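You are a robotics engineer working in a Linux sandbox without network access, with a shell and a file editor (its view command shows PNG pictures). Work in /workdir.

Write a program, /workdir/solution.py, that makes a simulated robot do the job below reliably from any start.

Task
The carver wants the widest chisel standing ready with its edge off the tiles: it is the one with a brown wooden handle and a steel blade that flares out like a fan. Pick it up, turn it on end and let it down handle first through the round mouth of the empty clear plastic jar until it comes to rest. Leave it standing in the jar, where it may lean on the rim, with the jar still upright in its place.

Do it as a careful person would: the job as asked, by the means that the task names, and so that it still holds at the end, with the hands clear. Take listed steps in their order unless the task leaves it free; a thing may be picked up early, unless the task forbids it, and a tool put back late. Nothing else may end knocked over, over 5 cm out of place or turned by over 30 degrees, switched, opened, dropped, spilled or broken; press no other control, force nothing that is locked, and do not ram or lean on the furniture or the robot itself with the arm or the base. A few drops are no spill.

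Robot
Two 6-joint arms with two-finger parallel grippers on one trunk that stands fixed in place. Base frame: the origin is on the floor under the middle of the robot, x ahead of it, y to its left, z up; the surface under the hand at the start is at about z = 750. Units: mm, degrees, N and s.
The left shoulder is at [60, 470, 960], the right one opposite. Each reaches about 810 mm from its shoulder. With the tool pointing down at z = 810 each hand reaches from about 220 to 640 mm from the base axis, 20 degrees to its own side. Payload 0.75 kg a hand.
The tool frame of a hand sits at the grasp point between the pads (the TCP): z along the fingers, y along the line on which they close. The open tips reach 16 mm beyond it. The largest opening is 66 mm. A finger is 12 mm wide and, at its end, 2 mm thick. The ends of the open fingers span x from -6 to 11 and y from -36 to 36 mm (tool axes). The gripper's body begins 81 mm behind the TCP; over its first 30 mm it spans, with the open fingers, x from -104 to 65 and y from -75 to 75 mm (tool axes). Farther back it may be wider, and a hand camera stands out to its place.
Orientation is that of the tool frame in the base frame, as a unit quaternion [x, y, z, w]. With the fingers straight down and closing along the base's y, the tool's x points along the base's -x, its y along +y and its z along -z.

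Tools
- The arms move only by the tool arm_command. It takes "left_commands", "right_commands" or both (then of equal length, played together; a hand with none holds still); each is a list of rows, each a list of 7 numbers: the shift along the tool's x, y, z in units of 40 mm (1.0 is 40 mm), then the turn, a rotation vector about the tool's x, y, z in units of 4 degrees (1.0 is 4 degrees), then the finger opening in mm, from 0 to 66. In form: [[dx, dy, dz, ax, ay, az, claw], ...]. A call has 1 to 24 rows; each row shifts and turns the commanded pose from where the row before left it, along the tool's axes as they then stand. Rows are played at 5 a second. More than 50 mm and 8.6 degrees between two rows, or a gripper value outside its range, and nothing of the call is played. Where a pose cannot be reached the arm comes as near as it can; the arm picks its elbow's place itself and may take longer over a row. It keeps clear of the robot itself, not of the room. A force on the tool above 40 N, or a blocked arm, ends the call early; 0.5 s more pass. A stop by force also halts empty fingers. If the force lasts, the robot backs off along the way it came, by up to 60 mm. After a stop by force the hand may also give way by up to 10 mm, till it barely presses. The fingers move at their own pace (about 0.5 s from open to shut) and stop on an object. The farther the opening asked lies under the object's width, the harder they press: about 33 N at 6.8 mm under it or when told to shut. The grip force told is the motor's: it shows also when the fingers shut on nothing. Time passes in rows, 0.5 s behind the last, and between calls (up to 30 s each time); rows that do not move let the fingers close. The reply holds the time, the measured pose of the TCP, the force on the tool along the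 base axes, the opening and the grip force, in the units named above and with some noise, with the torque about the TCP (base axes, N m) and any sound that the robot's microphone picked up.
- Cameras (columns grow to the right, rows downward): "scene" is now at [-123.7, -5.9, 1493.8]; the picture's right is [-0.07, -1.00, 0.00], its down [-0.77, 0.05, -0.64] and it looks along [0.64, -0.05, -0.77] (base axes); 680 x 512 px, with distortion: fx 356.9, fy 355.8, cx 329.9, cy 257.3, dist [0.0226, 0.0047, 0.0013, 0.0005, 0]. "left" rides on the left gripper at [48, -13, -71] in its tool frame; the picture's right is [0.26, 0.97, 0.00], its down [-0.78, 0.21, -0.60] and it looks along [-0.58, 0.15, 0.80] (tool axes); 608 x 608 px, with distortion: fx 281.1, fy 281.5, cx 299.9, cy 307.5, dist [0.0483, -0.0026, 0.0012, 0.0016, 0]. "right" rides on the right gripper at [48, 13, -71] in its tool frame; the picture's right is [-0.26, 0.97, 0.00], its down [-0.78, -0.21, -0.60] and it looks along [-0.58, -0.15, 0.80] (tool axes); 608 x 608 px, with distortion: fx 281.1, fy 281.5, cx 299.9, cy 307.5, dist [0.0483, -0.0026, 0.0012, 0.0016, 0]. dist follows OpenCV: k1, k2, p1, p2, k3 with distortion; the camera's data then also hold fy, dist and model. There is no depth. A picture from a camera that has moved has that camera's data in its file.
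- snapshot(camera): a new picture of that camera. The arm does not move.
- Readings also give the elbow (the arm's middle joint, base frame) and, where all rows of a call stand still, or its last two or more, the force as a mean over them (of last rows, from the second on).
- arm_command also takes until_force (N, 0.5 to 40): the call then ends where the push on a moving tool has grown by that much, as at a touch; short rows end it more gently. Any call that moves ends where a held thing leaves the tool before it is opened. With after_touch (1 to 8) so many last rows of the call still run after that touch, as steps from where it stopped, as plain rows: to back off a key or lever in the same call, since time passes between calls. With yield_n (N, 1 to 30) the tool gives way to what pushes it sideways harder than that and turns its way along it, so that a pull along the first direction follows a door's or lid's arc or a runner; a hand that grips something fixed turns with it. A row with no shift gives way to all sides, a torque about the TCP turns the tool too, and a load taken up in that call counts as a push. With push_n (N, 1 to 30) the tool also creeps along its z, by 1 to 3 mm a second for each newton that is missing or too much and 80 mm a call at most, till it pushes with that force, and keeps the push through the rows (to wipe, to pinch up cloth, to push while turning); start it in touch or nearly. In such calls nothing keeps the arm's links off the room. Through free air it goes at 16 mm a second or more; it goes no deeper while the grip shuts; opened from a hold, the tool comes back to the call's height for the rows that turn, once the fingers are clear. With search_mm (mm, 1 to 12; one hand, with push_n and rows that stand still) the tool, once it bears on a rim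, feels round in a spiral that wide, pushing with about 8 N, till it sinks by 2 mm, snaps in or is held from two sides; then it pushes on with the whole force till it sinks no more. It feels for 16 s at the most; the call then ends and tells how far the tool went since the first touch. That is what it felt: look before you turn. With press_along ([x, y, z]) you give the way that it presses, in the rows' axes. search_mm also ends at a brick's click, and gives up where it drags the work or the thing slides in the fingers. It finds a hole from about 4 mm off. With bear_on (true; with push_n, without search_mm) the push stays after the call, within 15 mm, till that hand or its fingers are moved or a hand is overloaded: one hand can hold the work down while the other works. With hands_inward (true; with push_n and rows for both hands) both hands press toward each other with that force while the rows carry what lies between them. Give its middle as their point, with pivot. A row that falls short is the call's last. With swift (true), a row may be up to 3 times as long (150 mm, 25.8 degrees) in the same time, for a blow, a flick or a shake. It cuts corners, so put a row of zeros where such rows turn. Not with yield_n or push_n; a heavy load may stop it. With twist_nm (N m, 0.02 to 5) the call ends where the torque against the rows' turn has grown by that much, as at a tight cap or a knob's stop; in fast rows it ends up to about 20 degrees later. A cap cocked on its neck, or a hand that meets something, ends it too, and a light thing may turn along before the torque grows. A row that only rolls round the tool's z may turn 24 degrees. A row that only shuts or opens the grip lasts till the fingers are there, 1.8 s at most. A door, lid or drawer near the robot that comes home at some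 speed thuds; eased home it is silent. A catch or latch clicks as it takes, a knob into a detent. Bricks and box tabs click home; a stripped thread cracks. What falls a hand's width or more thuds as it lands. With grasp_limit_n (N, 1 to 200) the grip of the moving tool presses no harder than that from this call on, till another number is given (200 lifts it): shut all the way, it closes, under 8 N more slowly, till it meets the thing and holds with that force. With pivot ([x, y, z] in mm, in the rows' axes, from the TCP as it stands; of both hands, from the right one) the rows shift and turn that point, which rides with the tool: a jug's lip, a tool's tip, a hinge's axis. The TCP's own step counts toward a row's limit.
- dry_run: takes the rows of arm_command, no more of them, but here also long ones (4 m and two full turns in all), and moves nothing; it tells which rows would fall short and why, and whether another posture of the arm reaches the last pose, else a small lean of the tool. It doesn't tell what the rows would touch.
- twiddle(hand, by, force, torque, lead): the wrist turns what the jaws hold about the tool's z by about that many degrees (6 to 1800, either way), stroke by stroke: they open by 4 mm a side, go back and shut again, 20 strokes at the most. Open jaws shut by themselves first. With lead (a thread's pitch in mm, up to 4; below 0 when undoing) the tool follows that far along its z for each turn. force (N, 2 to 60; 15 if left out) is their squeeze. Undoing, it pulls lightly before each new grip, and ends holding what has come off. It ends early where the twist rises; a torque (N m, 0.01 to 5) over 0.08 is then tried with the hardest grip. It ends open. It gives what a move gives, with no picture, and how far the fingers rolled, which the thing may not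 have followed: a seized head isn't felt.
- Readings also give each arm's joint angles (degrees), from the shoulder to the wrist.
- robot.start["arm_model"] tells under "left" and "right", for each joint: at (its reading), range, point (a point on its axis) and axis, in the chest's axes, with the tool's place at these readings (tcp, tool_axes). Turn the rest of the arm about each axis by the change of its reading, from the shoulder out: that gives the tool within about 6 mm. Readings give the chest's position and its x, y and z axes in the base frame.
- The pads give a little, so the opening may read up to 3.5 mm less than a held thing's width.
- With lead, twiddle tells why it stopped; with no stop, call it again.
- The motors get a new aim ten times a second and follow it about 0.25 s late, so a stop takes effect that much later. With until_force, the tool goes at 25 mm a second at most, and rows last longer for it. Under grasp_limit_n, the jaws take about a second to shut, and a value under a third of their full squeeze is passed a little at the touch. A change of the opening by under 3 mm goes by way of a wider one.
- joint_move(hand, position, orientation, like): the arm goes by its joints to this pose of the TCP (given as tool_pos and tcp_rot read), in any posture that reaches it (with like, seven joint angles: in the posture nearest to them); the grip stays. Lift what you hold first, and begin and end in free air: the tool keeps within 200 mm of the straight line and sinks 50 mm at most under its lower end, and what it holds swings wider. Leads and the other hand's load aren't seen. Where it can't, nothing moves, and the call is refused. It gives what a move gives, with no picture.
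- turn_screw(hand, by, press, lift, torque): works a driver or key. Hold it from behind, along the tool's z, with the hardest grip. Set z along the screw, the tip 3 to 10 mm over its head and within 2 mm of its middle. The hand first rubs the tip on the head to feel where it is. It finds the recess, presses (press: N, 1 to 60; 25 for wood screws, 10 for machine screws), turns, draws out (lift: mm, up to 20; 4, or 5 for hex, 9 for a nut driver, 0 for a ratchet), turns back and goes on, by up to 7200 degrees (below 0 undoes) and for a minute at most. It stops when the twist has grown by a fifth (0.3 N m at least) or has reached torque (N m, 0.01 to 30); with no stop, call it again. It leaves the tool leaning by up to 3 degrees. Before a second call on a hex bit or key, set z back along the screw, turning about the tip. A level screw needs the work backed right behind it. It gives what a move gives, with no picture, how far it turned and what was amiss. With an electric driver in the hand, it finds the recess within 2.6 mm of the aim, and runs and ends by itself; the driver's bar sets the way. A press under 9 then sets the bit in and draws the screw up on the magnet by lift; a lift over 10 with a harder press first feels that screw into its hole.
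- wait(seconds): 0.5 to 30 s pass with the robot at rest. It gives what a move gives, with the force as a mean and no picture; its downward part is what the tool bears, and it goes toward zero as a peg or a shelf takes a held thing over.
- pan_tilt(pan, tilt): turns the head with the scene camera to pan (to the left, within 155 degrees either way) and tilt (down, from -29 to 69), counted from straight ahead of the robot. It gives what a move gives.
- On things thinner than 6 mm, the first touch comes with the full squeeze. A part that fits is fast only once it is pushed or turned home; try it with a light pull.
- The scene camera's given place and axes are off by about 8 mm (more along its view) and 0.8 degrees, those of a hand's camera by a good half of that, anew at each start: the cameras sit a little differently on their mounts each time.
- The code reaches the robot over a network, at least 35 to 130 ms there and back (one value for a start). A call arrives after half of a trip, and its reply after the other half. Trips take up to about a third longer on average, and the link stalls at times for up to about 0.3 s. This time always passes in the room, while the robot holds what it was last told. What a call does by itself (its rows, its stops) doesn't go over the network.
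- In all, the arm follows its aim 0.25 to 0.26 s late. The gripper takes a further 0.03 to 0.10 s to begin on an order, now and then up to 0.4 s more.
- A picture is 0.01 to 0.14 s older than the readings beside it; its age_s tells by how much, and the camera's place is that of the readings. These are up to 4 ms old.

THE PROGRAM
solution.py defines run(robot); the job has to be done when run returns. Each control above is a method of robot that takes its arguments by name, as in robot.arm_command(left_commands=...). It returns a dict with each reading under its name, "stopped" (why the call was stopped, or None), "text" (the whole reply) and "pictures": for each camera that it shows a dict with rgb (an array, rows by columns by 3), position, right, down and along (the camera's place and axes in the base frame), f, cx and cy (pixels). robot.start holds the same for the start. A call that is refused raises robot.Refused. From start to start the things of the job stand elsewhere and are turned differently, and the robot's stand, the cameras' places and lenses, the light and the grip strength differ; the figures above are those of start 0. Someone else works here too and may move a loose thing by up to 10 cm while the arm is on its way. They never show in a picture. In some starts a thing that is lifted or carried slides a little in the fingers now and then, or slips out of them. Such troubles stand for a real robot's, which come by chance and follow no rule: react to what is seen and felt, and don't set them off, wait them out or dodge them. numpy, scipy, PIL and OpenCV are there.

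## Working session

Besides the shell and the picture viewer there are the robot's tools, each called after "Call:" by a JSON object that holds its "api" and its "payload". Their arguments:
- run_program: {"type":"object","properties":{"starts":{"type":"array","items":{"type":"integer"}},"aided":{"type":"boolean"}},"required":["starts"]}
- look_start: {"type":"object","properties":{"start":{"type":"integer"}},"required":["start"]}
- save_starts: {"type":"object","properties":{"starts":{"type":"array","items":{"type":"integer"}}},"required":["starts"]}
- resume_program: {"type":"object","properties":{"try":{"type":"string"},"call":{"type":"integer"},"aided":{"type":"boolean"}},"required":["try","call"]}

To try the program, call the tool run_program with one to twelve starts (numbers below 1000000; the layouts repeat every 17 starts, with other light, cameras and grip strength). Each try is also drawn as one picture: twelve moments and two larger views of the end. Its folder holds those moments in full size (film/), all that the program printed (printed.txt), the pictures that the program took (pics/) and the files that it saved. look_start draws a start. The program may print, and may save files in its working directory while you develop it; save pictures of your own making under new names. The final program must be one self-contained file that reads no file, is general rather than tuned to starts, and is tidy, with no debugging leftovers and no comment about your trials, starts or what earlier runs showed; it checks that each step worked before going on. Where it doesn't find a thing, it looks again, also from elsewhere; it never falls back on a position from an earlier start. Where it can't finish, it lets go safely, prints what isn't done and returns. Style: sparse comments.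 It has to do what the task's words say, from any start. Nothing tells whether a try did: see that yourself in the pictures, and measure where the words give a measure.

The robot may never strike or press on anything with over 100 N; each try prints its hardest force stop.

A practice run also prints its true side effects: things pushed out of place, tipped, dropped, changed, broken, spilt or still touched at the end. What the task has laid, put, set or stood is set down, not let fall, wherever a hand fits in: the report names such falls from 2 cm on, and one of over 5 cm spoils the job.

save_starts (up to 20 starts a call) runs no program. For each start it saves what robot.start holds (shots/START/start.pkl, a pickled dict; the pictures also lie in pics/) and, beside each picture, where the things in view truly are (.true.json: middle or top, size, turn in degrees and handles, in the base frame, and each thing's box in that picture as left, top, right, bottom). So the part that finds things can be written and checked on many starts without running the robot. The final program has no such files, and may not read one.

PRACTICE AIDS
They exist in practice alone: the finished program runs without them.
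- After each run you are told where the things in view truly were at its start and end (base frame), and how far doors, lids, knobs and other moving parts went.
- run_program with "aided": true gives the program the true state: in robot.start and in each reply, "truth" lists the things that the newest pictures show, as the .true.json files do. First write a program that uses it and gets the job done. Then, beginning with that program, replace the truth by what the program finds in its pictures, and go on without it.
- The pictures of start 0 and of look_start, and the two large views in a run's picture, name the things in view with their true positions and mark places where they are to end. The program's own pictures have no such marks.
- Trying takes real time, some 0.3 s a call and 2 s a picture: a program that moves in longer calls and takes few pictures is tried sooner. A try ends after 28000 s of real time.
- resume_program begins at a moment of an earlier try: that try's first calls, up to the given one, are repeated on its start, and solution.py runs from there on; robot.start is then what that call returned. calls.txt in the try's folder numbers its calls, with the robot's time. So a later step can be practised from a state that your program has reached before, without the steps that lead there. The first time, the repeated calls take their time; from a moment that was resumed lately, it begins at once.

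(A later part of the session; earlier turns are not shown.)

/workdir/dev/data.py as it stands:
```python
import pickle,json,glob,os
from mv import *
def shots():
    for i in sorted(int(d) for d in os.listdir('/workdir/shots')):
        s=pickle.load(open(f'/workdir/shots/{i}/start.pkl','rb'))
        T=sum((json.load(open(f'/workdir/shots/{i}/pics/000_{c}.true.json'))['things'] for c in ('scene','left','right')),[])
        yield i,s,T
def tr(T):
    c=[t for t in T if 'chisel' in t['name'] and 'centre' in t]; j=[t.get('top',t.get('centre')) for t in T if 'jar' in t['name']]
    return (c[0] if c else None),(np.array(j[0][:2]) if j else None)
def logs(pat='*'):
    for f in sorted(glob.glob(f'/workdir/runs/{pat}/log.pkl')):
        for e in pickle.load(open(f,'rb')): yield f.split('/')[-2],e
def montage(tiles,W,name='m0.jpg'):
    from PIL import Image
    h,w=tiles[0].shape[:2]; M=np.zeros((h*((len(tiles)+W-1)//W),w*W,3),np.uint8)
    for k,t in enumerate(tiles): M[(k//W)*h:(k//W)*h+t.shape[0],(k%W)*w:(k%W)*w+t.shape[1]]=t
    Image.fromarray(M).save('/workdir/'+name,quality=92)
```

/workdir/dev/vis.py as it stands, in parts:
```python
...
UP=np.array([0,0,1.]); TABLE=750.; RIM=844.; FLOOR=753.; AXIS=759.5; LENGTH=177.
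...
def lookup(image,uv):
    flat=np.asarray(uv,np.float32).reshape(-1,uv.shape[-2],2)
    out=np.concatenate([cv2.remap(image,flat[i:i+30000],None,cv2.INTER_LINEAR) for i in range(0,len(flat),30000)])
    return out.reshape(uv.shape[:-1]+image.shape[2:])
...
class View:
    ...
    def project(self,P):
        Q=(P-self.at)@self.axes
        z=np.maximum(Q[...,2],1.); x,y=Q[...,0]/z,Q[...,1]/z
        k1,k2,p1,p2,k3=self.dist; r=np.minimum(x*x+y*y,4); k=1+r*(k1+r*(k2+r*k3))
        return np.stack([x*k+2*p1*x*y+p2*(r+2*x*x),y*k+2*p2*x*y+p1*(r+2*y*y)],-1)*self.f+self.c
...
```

View /workdir/m0.jpg

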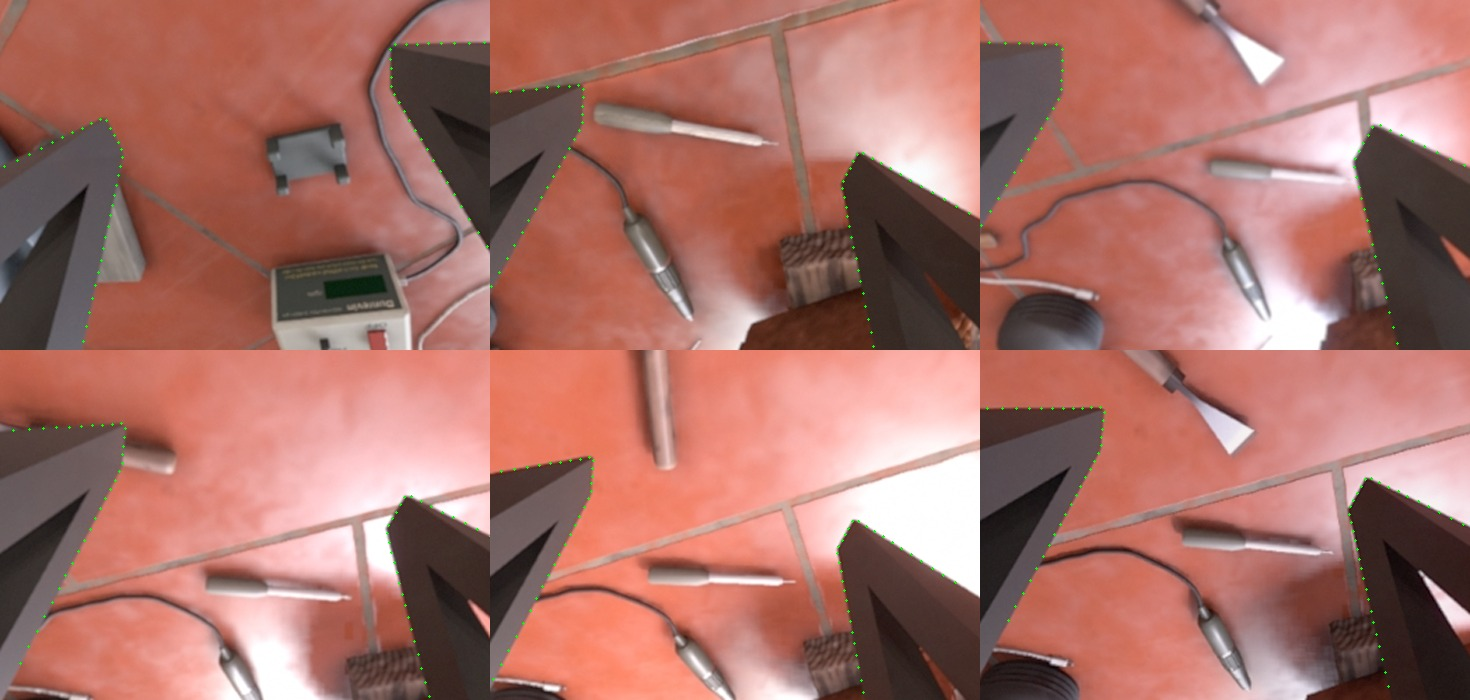

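```bash
cd /workdir; ls; ls dev runs; cat dev/base.py dev/vis.py dev/t4.py
```

```text
dev
m0.jpg
m0.png
m1.png
m2.png
pics
runs
shots
solution.py
start0
dev:
__pycache__
aided.py
base.py
data.py
mv.py
plan.py
show.py
t1.py
t2.py
t3.py
t4.py
t5.py
t6.py
vis.py

runs:
002_start0
003_start0
004_start0
005_start0
006_start1
006_start2
006_start4
006_start5
006_start6
006_start8
import numpy as np, cv2
from scipy.spatial.transform import Rotation as Rot
def Rz(a):
    c,s=np.cos(np.radians(a)),np.sin(np.radians(a)); return np.array([[c,-s,0],[s,c,0],[0,0,1.]])
def Ry(a):
    c,s=np.cos(np.radians(a)),np.sin(np.radians(a)); return np.array([[c,0,s],[0,1,0],[-s,0,c]])
def Rx(a):
    c,s=np.cos(np.radians(a)),np.sin(np.radians(a)); return np.array([[1,0,0],[0,c,-s],[0,s,c]])
SH={'left':np.array([60,470,960.]),'right':np.array([60,-470,960.])}
SG={'left':-1,'right':1}
L1,L2,L3,OFF=305.8,300.0,199.7,11.2
LO=np.array([-175,-104,2,-175,-105,-175.]); HI=np.array([175,70,178,175,126,175.])
def fk(h,q):
    s=SG[h]; A=Rz(s*q[0])
    e=SH[h]+A@Ry(q[1]+OFF)[:,2]*L1
    B=A@Ry(q[1]+q[2]); w=e+B[:,2]*L2
    R=B@Rz(s*q[3])@Ry(q[4])@Rz(s*q[5])
    return w+R[:,2]*L3,R,e,w
def ik(h,p,R):
    s=SG[h]; w=p-R[:,2]*L3-SH[h]
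    a=np.degrees(np.arctan2(w[1],w[0])); r=np.hypot(w[0],w[1]); d=np.hypot(r,w[2])
    c=(d*d-L1*L1-L2*L2)/(2*L1*L2)
    if abs(c)>1: return []
    b=np.degrees(np.arccos(c))
    up=np.degrees(np.arctan2(r,w[2])-np.arctan2(L2*np.sin(np.radians(b)),L1+L2*c))
    q2=up-OFF; q3=b+OFF
    M=(Rz(a)@Ry(q2+q3)).T@R
    out=[]
    for g in (1,-1):
        q5=g*np.degrees(np.arccos(np.clip(M[2,2],-1,1)))
        q4=np.degrees(np.arctan2(g*M[1,2],g*M[0,2])); q6=np.degrees(np.arctan2(g*M[2,1],-g*M[2,0]))
        out.append(np.array([s*a,q2,q3,s*q4,q5,s*q6]))
    return out
def q6(r,h):
    q=np.array(r[h+'_joint angles']); return q[[0,1,3,4,5,6]]
class Cam:
    def __init__(s,p):
        s.p=np.array(p['position'],float); R=np.array([p['right'],p['down'],p['along']],float).T
        u,_,v=np.linalg.svd(R); s.R=u@v
        s.f=np.array([p['f'],p.get('fy',p['f'])]); s.c=np.array([p['cx'],p['cy']]); s.d=np.array(p.get('dist',[0]*5),float)
        s.rgb=p.get('rgb')
    def proj(s,P):
        Q=(np.asarray(P,float)-s.p)@s.R
        z=np.maximum(Q[...,2],1e-3); x=Q[...,0]/z; y=Q[...,1]/z
        r2=np.minimum(x*x+y*y,6); k=1+s.d[0]*r2+s.d[1]*r2*r2+s.d[4]*r2**3
        xd=x*k+2*s.d[2]*x*y+s.d[3]*(r2+2*x*x); yd=y*k+s.d[2]*(r2+2*y*y)+2*s.d[3]*x*y
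        return np.stack([xd*s.f[0]+s.c[0],yd*s.f[1]+s.c[1]],-1)
    def ray(s,uv):
        uv=np.asarray(uv,float)
        K=np.array([[s.f[0],0,s.c[0]],[0,s.f[1],s.c[1]],[0,0,1]])
        n=cv2.undistortPoints(uv.reshape(-1,1,2),K,s.d).reshape(uv.shape)
        d=np.concatenate([n,np.ones(uv.shape[:-1]+(1,))],-1)@s.R.T
        return d/np.linalg.norm(d,axis=-1,keepdims=True)
    def hit(s,uv,z):
        d=s.ray(uv); return s.p+d*((z-s.p[2])/d[...,2])[...,None]
    def sample(s,P,img=None):
        uv=s.proj(P).astype(np.float32)
        return cv2.remap(s.rgb if img is None else img,uv[...,0],uv[...,1],cv2.INTER_CUBIC)
import numpy as np, cv2
from scipy.spatial.transform import Rotation
UP=np.array([0,0,1.]); TABLE=750.; RIM=844.; FLOOR=753.; AXIS=759.5; LENGTH=177.
def turn(v): return Rotation.from_rotvec(v,degrees=True).as_matrix()
def unit(v): return v/np.linalg.norm(v,axis=-1,keepdims=True)
def lookup(image,uv):
    flat=np.asarray(uv,np.float32).reshape(-1,uv.shape[-2],2)
    out=np.concatenate([cv2.remap(image,flat[i:i+30000],None,cv2.INTER_LINEAR) for i in range(0,len(flat),30000)])
    return out.reshape(uv.shape[:-1]+image.shape[2:])
def evolve(score,spread,scales,seeds=None,draws=3000,size=120,rounds=14):
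    rng=np.random.default_rng(0); spread=np.asarray(spread,float)
    X=rng.normal(size=(draws,len(spread)))*spread
    if seeds is not None: X+=seeds[rng.integers(len(seeds),size=draws)]
    for scale in scales:
        S=score(X,scale); keep=np.argsort(-S)[:size]; X,S=X[keep],S[keep]
        for _ in range(rounds):
            a,b=rng.integers(size,size=(2,size)); lead=np.argsort(-S)[rng.integers(size//6,size=size)]
            k=rng.uniform(.2,.9,(size,1))
            Y=X+k*(X[lead]-X+X[a]-X[b])+rng.normal(size=X.shape)*spread*.004*scale
            T=score(Y,scale); won=T>S; X[won],S[won]=Y[won],T[won]
    return X[S.argmax()],S.max()
class View:
    def __init__(self,pic):
        self.rgb=pic['rgb']; self.at=np.array(pic['position'],float)
        self.axes=Rotation.from_matrix(np.array([pic['right'],pic['down'],pic['along']]).T).as_matrix()
        self.f=np.array([pic['f'],pic.get('fy',pic['f'])]); self.c=np.array([pic['cx'],pic['cy']]); self.dist=np.array(pic.get('dist',np.zeros(5)),float)
        self.cache={}
    def project(self,P):
        Q=(P-self.at)@self.axes
        z=np.maximum(Q[...,2],1.); x,y=Q[...,0]/z,Q[...,1]/z
        k1,k2,p1,p2,k3=self.dist; r=np.minimum(x*x+y*y,4); k=1+r*(k1+r*(k2+r*k3))
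        return np.stack([x*k+2*p1*x*y+p2*(r+2*x*x),y*k+2*p2*x*y+p1*(r+2*y*y)],-1)*self.f+self.c
    def rays(self,uv):
        K=np.array([[self.f[0],0,self.c[0]],[0,self.f[1],self.c[1]],[0,0,1]])
        n=cv2.undistortPoints(np.asarray(uv,float).reshape(-1,1,2),K,self.dist).reshape(np.shape(uv))
        return unit(np.concatenate([n,np.ones_like(n[...,:1])],-1)@self.axes.T)
from data import *
from vis import *
import vis
# per finger: (outer top far, tip top, tip bottom, inner bottom far)
def segs(par,w):
    K=np.array([[par[0],par[1],-10],[par[2],par[3],16],[par[4],par[5],16],[par[6],par[7],-28]])
    pts=np.concatenate([np.linspace(K[0],K[1],12)[:-1],np.linspace(K[1],K[2],6)[:-1],np.linspace(K[2],K[3],18)])+[0,w/2,0]
    E=np.stack([pts[:-1],pts[1:]],1)
    return np.concatenate([E*[1,-1,1],E[:,::-1]])
def sc(v,E,X,d):
    P=np.einsum('nij,mkj->nmki',turn(X[:,3:]),E-v.at)+v.at+X[:,None,None,:3]
    uv=v.project(P); m=uv.mean(2); t=unit(uv[:,:,1]-uv[:,:,0]); n=np.stack([t[...,1],-t[...,0]],-1)
    if d not in v.cache: v.cache[d]=cv2.GaussianBlur(np.log(v.rgb[...,0].astype(np.float32)+30),(0,0),d*.6)
    c=lookup(v.cache[d],m+n*d)-lookup(v.cache[d],m-n*d)
    return np.tanh(c/1.2).mean(1)
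V=[]
for i,s,T in shots():
  for h in ('left','right'):
    v=View(s['pictures'][h]); p,R=pose(s,h); v.at=R.T@(v.at-p); v.axes=R.T@v.axes; V.append((i,h,v,s[h+'_grip_width']))
SP=np.array([3.5,3.5,4,.4,.4,.4])
par=np.array([13.5,11,8,0.3,-1.5,0,-14.3,4])
from scipy.optimize import minimize
for it in range(5):
    XS=[]
    for i,h,v,w in V:
        E=segs(par,66)
        x,s=evolve(lambda X,d:sc(v,E,X,d)-.001*((X/SP)**2).sum(1),SP,(10,4,1.5,1),draws=1000,size=48,rounds=14); XS.append([*x,s])
    XS=np.array(XS); print(par.round(3),'mean',XS.mean(0).round(2),'sd',XS.std(0).round(2),XS[::2].mean(0).round(1),XS[1::2].mean(0).round(1))
    if it==4: break
    M=np.array([[1,1,1,1,1,1] if h=='left' else [1,-1,1,-1,1,-1] for i,h,v,w in V]); m=np.median(XS[:,:6]*M,0); print('mirrored',m.round(2))
    Z=XS[:,:6]-M*m*.3
    def f(q):
        E=segs(q,66); return -np.mean([sc(v,E,x[None],1.5)[0] for (i,h,v,w),x in zip(V,Z)])
    r=minimize(f,par,method='Nelder-Mead',options=dict(initial_simplex=np.vstack([par,par+.4*np.eye(8)]),xatol=.03,fatol=1e-4,maxfev=400)); print(r.x.round(2),r.fun); par=r.x
tiles=[]
for k in np.argsort(XS[:,6])[[0,1,2,3,30,60]]:
    i,h,v,w=V[k]; x=XS[k]
    uv=v.project((E-v.at)@turn(x[3:6]).T+v.at+x[:3]).mean(1)
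    im=cv2.resize(v.rgb[170:420,130:480],None,fx=1.4,fy=1.4,interpolation=cv2.INTER_CUBIC); im=(255*(im/255.)**.7).astype(np.uint8)
    for a in uv: cv2.circle(im,tuple(np.round((a-[130,170]+.5)*1.4-.5).astype(int).tolist()),1,(0,255,0),-1)
    tiles.append(im); print(i,h,x.round(2))
montage(tiles,3)
```

```bash
cd /workdir; cat dev/mv.py dev/plan.py dev/aided.py dev/data.py dev/show.py
```

```text
from base import *
import pickle
def pose(r,h): return np.array(r[h+'_tool_pos'],float),Rot.from_quat(r[h+'_tcp_rot']).as_matrix()
def rv(R): return Rot.from_matrix(R).as_rotvec(degrees=True)
class Arm:
    def __init__(s,robot,h):
        s.robot,s.h=robot,h; s.r=robot.start; s.p,s.R=pose(s.r,h); s.claw=66
    def rows(s,poses,claw=None,step=30,turn=6):
        if claw is not None: s.claw=claw
        rows=[]; p,R=s.p,s.R
        for p2,R2 in poses:
            p2=np.array(p2,float); w=rv(R.T@R2); n=max(1,int(np.ceil(max(np.linalg.norm(p2-p)/step,np.linalg.norm(w)/turn))))
            d=(p2-p)/n
            for i in range(n):
                rows.append([*map(float,R.T@d/40),*map(float,w/n/4),float(s.claw)])
                R=R@Rot.from_rotvec(w/n,degrees=True).as_matrix()
            p=p2
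        s.p,s.R=p,R
        return rows
    def play(s,rows,**k):
        for i in range(0,len(rows),24):
            s.r=s.robot.arm_command(**{s.h+'_commands':rows[i:i+24]},**k)
            if s.r['stopped']: print('STOP',s.r['stopped']); break
        p,R=pose(s.r,s.h)
        print(s.h,'t',s.r['time'],'cmd',s.p.round(1),'err',(p-s.p).round(1),rv(R@s.R.T).round(1),'F',s.r[s.h+'_force'],'w',s.r[s.h+'_grip_width'],s.r[s.h+'_gripper_force'],'q',q6(s.r,s.h),list(s.r.get('pictures',{})))
        return s.r
    def go(s,p,R=None,claw=None,step=30,turn=6,**k):
        return s.play(s.rows([(p,s.R if R is None else R)],claw,step,turn),**k)
    def goq(s,q,claw=None):
        q0=q6(s.r,s.h); n=int(np.abs(q-q0).max()/4)+1
        return s.play(s.rows([fk(s.h,q0+(q-q0)*(i+1)/n)[:2] for i in range(n)],claw,45,8))
def save(name,r): pickle.dump(r,open(name+'.pkl','wb'))
DOWN=Ry(180)
from base import *
UP=np.array([0,0,1.]); TABLE=750.; RIM=844.; AXIS=759.5; GRIP_AT=101.
def turn(axis,deg): return Rot.from_rotvec(np.asarray(axis,float)*deg,degrees=True).as_matrix()
def finger_points(w):
    return np.array([(a*min(5+.33*(16-z),28),b*(w/2+2+.2*(16-z)),z) for z in (16,0,-20,-50,-75) for a in (-1,1) for b in (-1,1)])
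BODY=np.array([(x,y,z) for x in (-27,27) for y in (-75,-38,0,38,75) for z in (-80,-110)]
  +[(x,y,z) for x in (45,66) for y in (-25,25) for z in (-64,-82)]
  +[(x,y,z) for x,z in ((-104,-108),(-88,-83),(-60,-95),(-70,-130)) for y in (-35,0,35)]
  +[(x,y,z) for x in (-32,32) for y in (-32,32) for z in (-150,-200,-230)],float)
def gap_platform(P):
    a,b=P[...,0]-176,P[...,2]-833
    return np.where((a>0)&(b>0),np.hypot(a,b),np.maximum(a,b))
def gap_post(P,xy,r,top):
    a,b=np.hypot(P[...,0]-xy[0],P[...,1]-xy[1])-r,P[...,2]-top
    return np.where((a>0)&(b>0),np.hypot(a,b),np.maximum(a,b))
def gaps(p,R,w,jar):
    B=BODY@R.T+p; A=np.vstack([B,finger_points(w)@R.T+p])
    return B[:,2].min()-TABLE,gap_platform(A).min(),gap_post(A,jar,38,RIM).min()
def posture(h,p,R,margin=8):
    out=[q for q in ik(h,p,R) if (q>LO+margin).all() and (q<HI-margin).all() and abs(q[4])>18 and q[2]>28]
    return out
def grasp_pose(butt,u,f,al,ro):
    z=-UP*np.cos(np.radians(al))-u*np.sin(np.radians(al))
    y=np.cross(-UP,-f*u); R=turn(u,ro)@np.array([np.cross(y,z),y,z]).T
    return butt+GRIP_AT*u-R[:,2]*9,R
def place_R(f,th,az):
    z=Rz(az)@np.array([np.cos(np.radians(th)),0,-np.sin(np.radians(th))])
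    y=f*(Rz(az)@np.array([0,1.,0]))
    return np.array([np.cross(y,z),y,z]).T
if __name__=='__main__':
  import json
  print(place_R(1,30,0).round(2))
  for i in range(17):
    T=json.load(open(f'../shots/{i}/pics/000_scene.true.json'))['things']
    c=[t for t in T if 'chisel' in t['name']][0]; jar=np.array([t for t in T if 'jar' in t['name'] and 'centre' in t][0]['centre'])
    u=Rz(c['yaw'])[:,0]; butt=np.array([*c['centre'][:2],AXIS])-88.5*u
    print(i,c['centre'][:2],c['yaw'],jar[:2])
    for h in SH:
      for f in (1,-1):
        s=''
        for al in (0,10,20,25,30,35):
          best=None
          for ro in (0,8,-8,15,-15):
            p,R=grasp_pose(butt,u,f,al,ro)
            g=min(gaps(p,R,45,jar))
            if posture(h,p,R) and posture(h,p+UP*100,R) and g>15: best=ro; break
          if best is None: continue
          azs=[]
          for az in range(-180,180,15):
            R=place_R(f,max(al,20),az); p=np.array([jar[0],jar[1],857.])
            if posture(h,p,R) and posture(h,p+UP*60,R) and posture(h,p+UP*130,R) and min(gaps(p,R,45,jar)[:2])>20: azs.append(az)
          if azs: s+=f' a{al}r{best}({len(azs)})'
        if s: print('    ',h,f,s)
from mv import *
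from plan import *
import itertools
class Hand:
    def __init__(s,robot,h,st): s.robot,s.h,s.st,s.claw=robot,h,st,66
    @property
    def r(s): return s.st['r']
    def pose(s): return pose(s.r,s.h)
    def rows(s,poses,step=30,turn=6):
        rows=[]; p,R=s.pose()
        for p2,R2 in poses:
            w=rv(R.T@R2); n=max(1,int(np.ceil(max(np.linalg.norm(p2-p)/step,np.linalg.norm(w)/turn)))); d=(p2-p)/n
            for i in range(n):
                rows.append([*map(float,R.T@d/40),*map(float,w/n/4),float(s.claw)])
                R=R@Rot.from_rotvec(w/n,degrees=True).as_matrix()
            p=p2
        return rows
    def play(s,rows,tag='',**k):
        for i in range(0,len(rows),24):
            s.st['r']=s.robot.arm_command(**{s.h+'_commands':rows[i:i+24]},**k)
            if s.r['stopped']: print('STOP',s.r['stopped']); break
        r=s.r
        print(f"{tag:8s}",s.h[0],r['time'],r[s.h+'_tool_pos'],'F',r[s.h+'_force'],'w',r[s.h+'_grip_width'],r[s.h+'_gripper_force'],'q',q6(r,s.h).round(0),[ (k,v) for k,v in r.items() if 'sound' in k or 'short' in k or 'heard' in k])
    def go(s,p,R,tag='',fix=1,step=30,**k):
        s.play(s.rows([(p,R)],step),tag,**k)
        for _ in range(fix):
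            if np.linalg.norm(s.pose()[0]-p)>2: s.play(s.rows([(p,R)]),' fix')
        print('      err',(s.pose()[0]-p).round(1),rv(s.pose()[1]@R.T).round(1))
    def goq(s,q,tag=''):
        q0=q6(s.r,s.h); n=int(np.abs(q-q0).max()/5)+1
        s.play(s.rows([fk(s.h,q0+(q-q0)*(i+1)/n)[:2] for i in range(n)],45,8),tag)
    def shift(s,d,tag='',n=1,**k):
        R=s.pose()[1]; s.play([[*map(float,R.T@np.array(d)/40/n),0,0,0,s.claw]]*n,tag,**k)
    def grip(s,w,tag='grip',**k):
        s.claw=w; s.play([[0,0,0,0,0,0,w]]*2,tag,**k)
def run(robot):
    st={'r':robot.start}; H={h:Hand(robot,h,st) for h in SH}; log=[]
    def truth(T):
        c=[t for t in T if 'chisel' in t['name']]; j=[t for t in T if 'jar' in t['name'] and 'centre' in t]
        j+=[dict(centre=t['top'],tilt=None) for t in T if 'jar' in t['name'] and 'top' in t]
        return c[0] if c else None,j[0] if j else None
    def snap(cam,tag):
        r=robot.snapshot(camera=cam); log.append(dict(tag=tag,cam=cam,pic=r['pictures'][cam],truth=r['truth'],r={k:v for k,v in st['r'].items() if k!='pictures'}))
        c,j=truth(r['truth'])
        if c and 'centre' in c: print('   true',tag,c['centre'],c['yaw'],c['tilt'],c['foot_top_z'],j and (j['centre'],j['tilt']))
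        return c,j
    def touch(A,zmin):
        still=0; moved=False
        while still<2 and A.pose()[0][2]>zmin:
            z=A.pose()[0][2]; A.shift(-UP*3,'down'); d=z-A.pose()[0][2]
            moved|=d>1; still=still+1 if d<.6 and (moved or A.r[A.h+'_force'][2]>10) else 0
            if A.r['stopped']: return
        A.shift(UP*8,'unload')
    try:
        for h in H: H[h].goq(ik(h,np.array([300,-SG[h]*520,1050.]),DOWN)[0],'park')
        st['r']=robot.pan_tilt(pan=0,tilt=55)
        c,j=snap('scene','survey')
        if c is None: c=truth(robot.start['truth'])[0]
        jar=np.array(j['centre']); u=Rz(c['yaw'])[:,0]; butt=np.array([*c['centre'][:2],AXIS])-88.5*u
        best=None
        for h,f,al,ro,sk in itertools.product(SH,(-1,),(30,25,20,15,10),(0,8,-8,15,-15),(0,6,-6)):
            p,R=grasp_pose(butt,u,f,al,ro); R=Rz(sk)@R; qs=posture(h,p,R)
            if not qs or not posture(h,p-R[:,2]*110,R) or min(gaps(p,R,45,jar))<15: continue
            if best and best[0]<(30-al)+abs(ro)+abs(sk): continue
            for az in range(-180,180,10):
                R2=place_R(f,max(al,25),az); p2=np.array([jar[0],jar[1],857.])
                q2=[posture(h,p2+d,R2) for d in (0,UP*60,UP*135,UP*135+Rz(az)[:,0]*55)]
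                if not all(q2) or min(gaps(p2,R2,45,jar)[:2])<20: continue
                for q in q2[3]:
                    if q[4]*qs[0][4]<0: continue
                    cost=(30-al)+abs(ro)+abs(sk)+np.abs(q-qs[0]).sum()/30+max(0,45-q[2])/2+max(0,45-qs[0][2])/2+max(0,35-abs(q[4]))/2
                    if best is None or cost<best[0]: best=(cost,h,f,al,ro,sk,az,q)
        print(best); _,h,f,al,ro,sk,az,q2=best; A=H[h]
        ps=np.array([330,(c['centre'][1]+jar[1])/2,1020.]); Rs=Rz(SG[h]*40)@Ry(195)
        if posture(h,ps,Rs): A.goq(posture(h,ps,Rs)[0],'scan'); snap(h,'scan')
        p,R=grasp_pose(butt,u,f,al,ro); R=Rz(sk)@R; z=R[:,2]
        A.goq(ik(h,p-z*110+UP*60,R)[0],'over'); snap(h,'over'); A.go(p-z*110,R,'h110')
        c,j=snap(h,'h110'); c2,j2=snap('scene','h110'); c=c or c2; j=j or j2
        jar=np.array(j['centre']) if j else jar; u=Rz(c['yaw'])[:,0]; butt=np.array([*c['centre'][:2],AXIS])-88.5*u
        p,R=grasp_pose(butt,u,f,al,ro); R=Rz(sk)@R; z=R[:,2]
        A.go(p-z*60,R,'h60'); snap(h,'h60')
        A.go(p-z*28,R,'h28'); snap(h,'h28')
        A.claw=50; A.go(p-z*10,R,'h10',fix=0); snap(h,'h10')
        touch(A,p[2]-15)
        snap(h,'h0')
        A.grip(0); snap(h,'shut')
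        A.shift(UP*50,'lift',3); snap(h,'lift')
        A.shift(UP*110,'lift',4)
        R2=place_R(f,max(al,25),az); p2=np.array([jar[0],jar[1],857.]); fw=Rz(az)[:,0]
        A.goq(q2,'carry'); c,j=snap(h,'fwd'); c2,j2=snap('scene','fwd')
        if A.r[h+'_grip_width']<3: print('LOST'); snap('scene','lost'); return
        jar=np.array((j or j2)['centre']); p2=np.array([jar[0],jar[1],857.])
        A.go(p2+UP*135+fw*25,R2,'fwd25'); snap(h,'fwd25')
        A.go(p2+UP*135,R2,'above'); c,j=snap(h,'above')
        if A.r[h+'_grip_width']<3: print('LOST'); snap('scene','lost'); return
        P,_=A.pose(); P=P+np.array([*(jar[:2]-c['centre'][:2]),0])
        A.go(P-UP*60,R2,'in',fix=0); c,j=snap(h,'in')
        A.shift(-UP*(c['foot_top_z'][0]-753-12),'in',4)
        touch(A,835)
        snap(h,'bottom')
        A.grip(24); A.grip(40); snap(h,'open40')
        A.shift(UP*15,'up'); A.shift(-fw*55+UP*45,'back',4); snap(h,'back')
        A.shift(-fw*40+UP*50,'back',4); snap(h,'end')
        A.claw=66; A.goq(ik(h,np.array([300,-SG[h]*520,1050.]),DOWN)[0],'park'); snap('scene','end')
    finally: save('log',log)
import pickle,json,glob,os
from mv import *
def shots():
    for i in sorted(int(d) for d in os.listdir('/workdir/shots')):
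        s=pickle.load(open(f'/workdir/shots/{i}/start.pkl','rb'))
        T=sum((json.load(open(f'/workdir/shots/{i}/pics/000_{c}.true.json'))['things'] for c in ('scene','left','right')),[])
        yield i,s,T
def tr(T):
    c=[t for t in T if 'chisel' in t['name'] and 'centre' in t]; j=[t.get('top',t.get('centre')) for t in T if 'jar' in t['name']]
    return (c[0] if c else None),(np.array(j[0][:2]) if j else None)
def logs(pat='*'):
    for f in sorted(glob.glob(f'/workdir/runs/{pat}/log.pkl')):
        for e in pickle.load(open(f,'rb')): yield f.split('/')[-2],e
def montage(tiles,W,name='m0.jpg'):
    from PIL import Image
    h,w=tiles[0].shape[:2]; M=np.zeros((h*((len(tiles)+W-1)//W),w*W,3),np.uint8)
    for k,t in enumerate(tiles): M[(k//W)*h:(k//W)*h+t.shape[0],(k%W)*w:(k%W)*w+t.shape[1]]=t
    Image.fromarray(M).save('/workdir/'+name,quality=92)
import pickle,sys,cv2,numpy as np
from PIL import Image
items=[]
for a in sys.argv[1:]:
    d,tags=a.split(':'); log=pickle.load(open(f'/workdir/runs/{d}/log.pkl','rb'))
    for t in tags.split(','):
        sc=t.endswith('.s'); t=t.split('.')[0]
        items+=[(d,e) for e in log if e['tag']==t and (e['cam']=='scene')==sc][:1]
W=4; S=380
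M=Image.new('RGB',(S*W,S*((len(items)+W-1)//W)))
for k,(d,e) in enumerate(items):
    im=e['pic']['rgb']
    if e['cam']=='scene': im=im[60:360,190:490]
    im=cv2.resize(im,(S,S),interpolation=cv2.INTER_AREA); cv2.putText(im,f"{d[4:]} {e['tag']} {e['cam']}",(4,S-8),0,.55,(0,255,0),2)
    M.paste(Image.fromarray(im),((k%W)*S,(k//W)*S))
M.save('/workdir/m0.jpg',quality=90)
```

```bash
cd /workdir/dev; python show.py 006_start1:survey.s,scan,over,h110,h60,h28,h10,shut,lift,fwd,above,in; cat t5.py | head -50; echo ----; cat t6.py | head -50
```

```text
from data import *
tiles=[]
for d,e in logs('006_start1'):
    if e['tag'] in ('h60','h0','shut','above') and e['cam']!='scene':
        im=(255*(e['pic']['rgb']/255.)**.55).astype(np.uint8)[190:608,60:560]
        im=cv2.resize(im,None,fx=1.6,fy=1.6,interpolation=cv2.INTER_CUBIC)
        for u in range(100,560,50): cv2.putText(im,str(u),(int((u-60)*1.6),12),0,.4,(0,255,0)); im[14:22,int((u-60)*1.6)]=(0,255,0)
        for u in range(200,608,50): cv2.putText(im,str(u),(10,int((u-190)*1.6)),0,.4,(0,255,0)); im[int((u-190)*1.6),:8]=(0,255,0)
        tiles.append(im); print(e['tag'],e['r']['left_grip_width'])
montage(tiles,2)
----
from data import *
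from vis import *
E={e['tag']:e for d,e in logs('006_start1') if e['cam']!='scene'}
e=E['h60']; v=View(e['pic']); p,R=pose(e['r'],'left'); v.at=R.T@(v.at-p); v.axes=R.T@v.axes
pts={'Ltop':(-1,[(66,244,69),(49,283,79),(16.7,358,98)]),'Lbot':(-1,[(66,244,103),(49,281,110)]),'Lapex':(-1,[(66,209,138),(49,255,145)]),
'Rtop':(1,[(66,531,141),(49,498,133),(16.7,433,119)]),'Rbot':(1,[(66,513,175),(49,481,167)]),'Rapex':(1,[(66,547,209),(49,510,201),(16.7,438,191)]),
'Rhole':(1,[(66,638,574),(49,582,567),(16.7,470,553)]),'Rbase':(1,[(66,649,611),(49,591,606),(16.7,475,594)]),'screw':(1,[(66,696,635),(49,631,627),(16.7,501,615)]),'screw2':(1,[(66,771,610),(49,699,600),(16.7,551,583)]),
'Lbump':(-1,[(66,-1,-1),(49,153,185),(16.7,305,217)])}
for k,(s,L) in pts.items():
    A=np.zeros((3,3));b=np.zeros(3)
    for w,x,y in L:
        if x<0: continue
        d=v.rays([(x+.5)/1.6-.5+60,(y+.5)/1.6-.5+190]); o=v.at-[0,s*w/2,0]; M=np.eye(3)-np.outer(d,d); A+=M; b+=M@o
    print(k,np.linalg.solve(A,b).round(1))
```

View /workdir/m0.jpg

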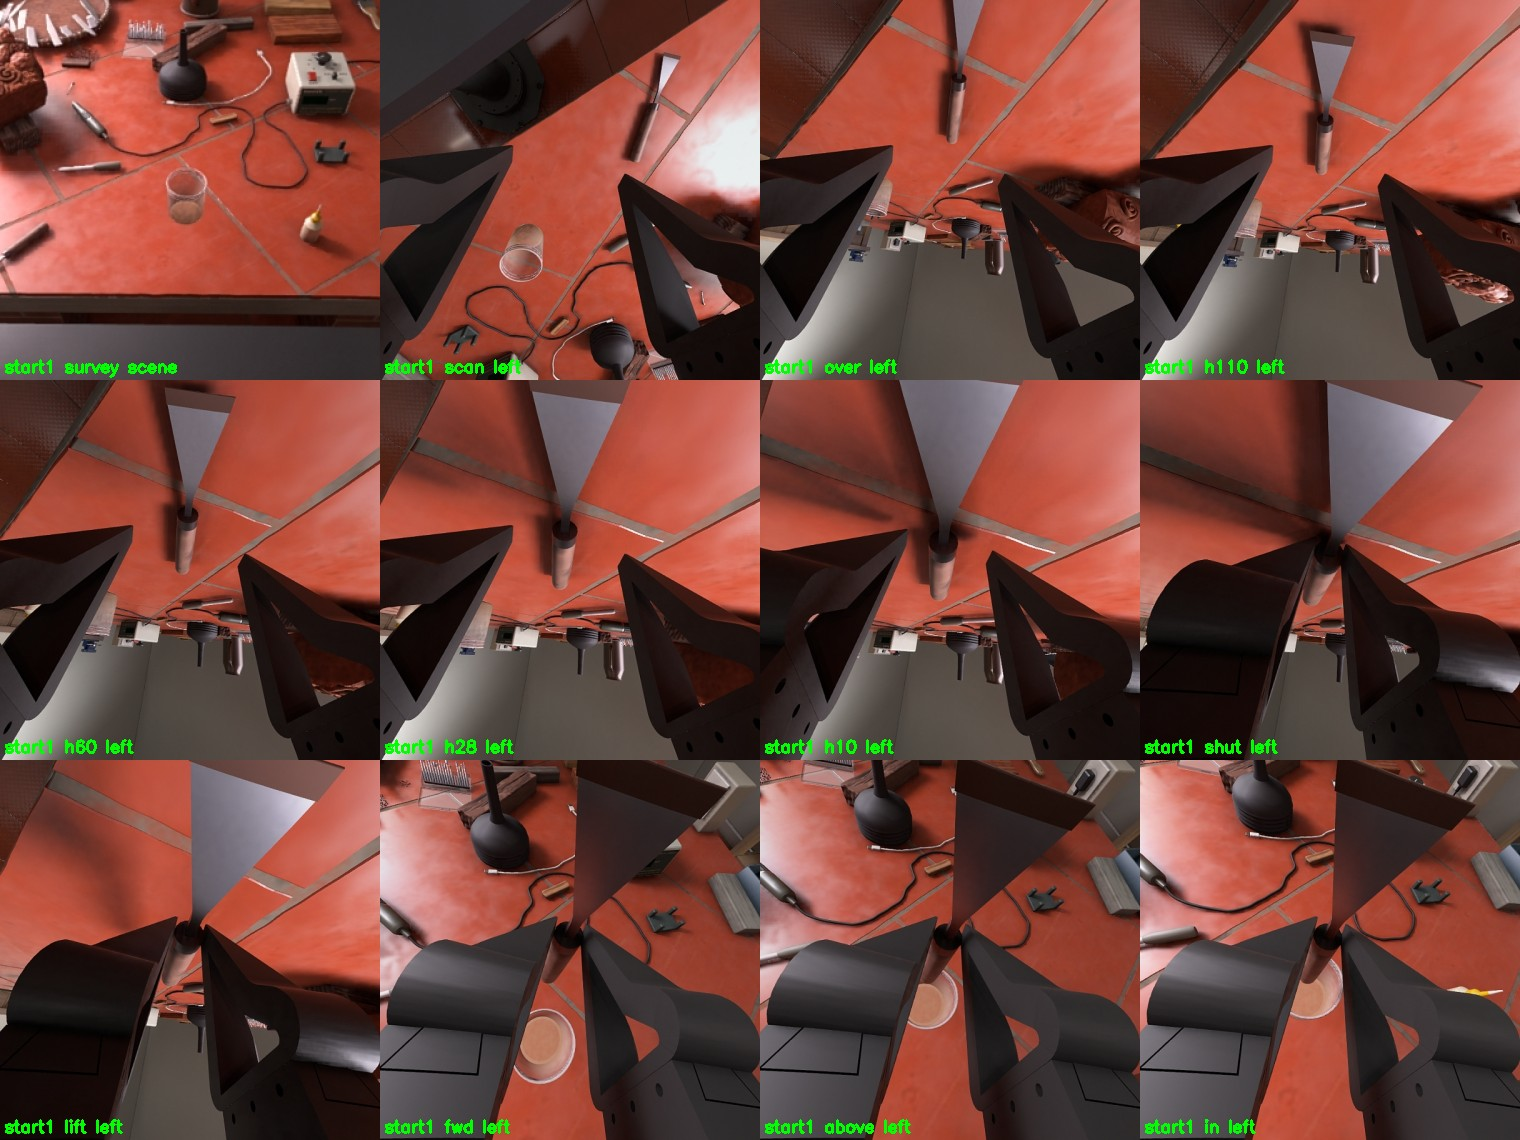

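```bash
cd /workdir/dev; cat > t7.py <<'E'
from data import *
from vis import *
tiles=[];jt=[]
for i,s,T in shots():
    c,j=tr(T); v=View(s['pictures']['scene'])
    if c is not None:
        u=Rz(c['yaw'])[:,0]; n=np.cross(UP,u); a,b=np.meshgrid(np.arange(-120,120,1.),np.arange(-45,45,1.))
        P=np.array([*c['centre'][:2],AXIS])+a[...,None]*u+b[...,None]*n
        im=lookup(v.rgb,v.project(P)); cv2.putText(im,str(i),(2,12),0,.4,(0,255,0)); tiles.append(im)
    if j is not None:
        x,y=v.project(np.array([*j,797.])).round().astype(int)
        im=cv2.resize(v.rgb[y-30:y+30,x-24:x+24],None,fx=2.5,fy=2.5,interpolation=cv2.INTER_CUBIC); cv2.putText(im,str(i),(2,12),0,.4,(0,255,0)); jt.append(im)
montage(tiles,6); montage(jt,12,'m1.jpg')
E
python t7.py
```

```text
(no output)
```

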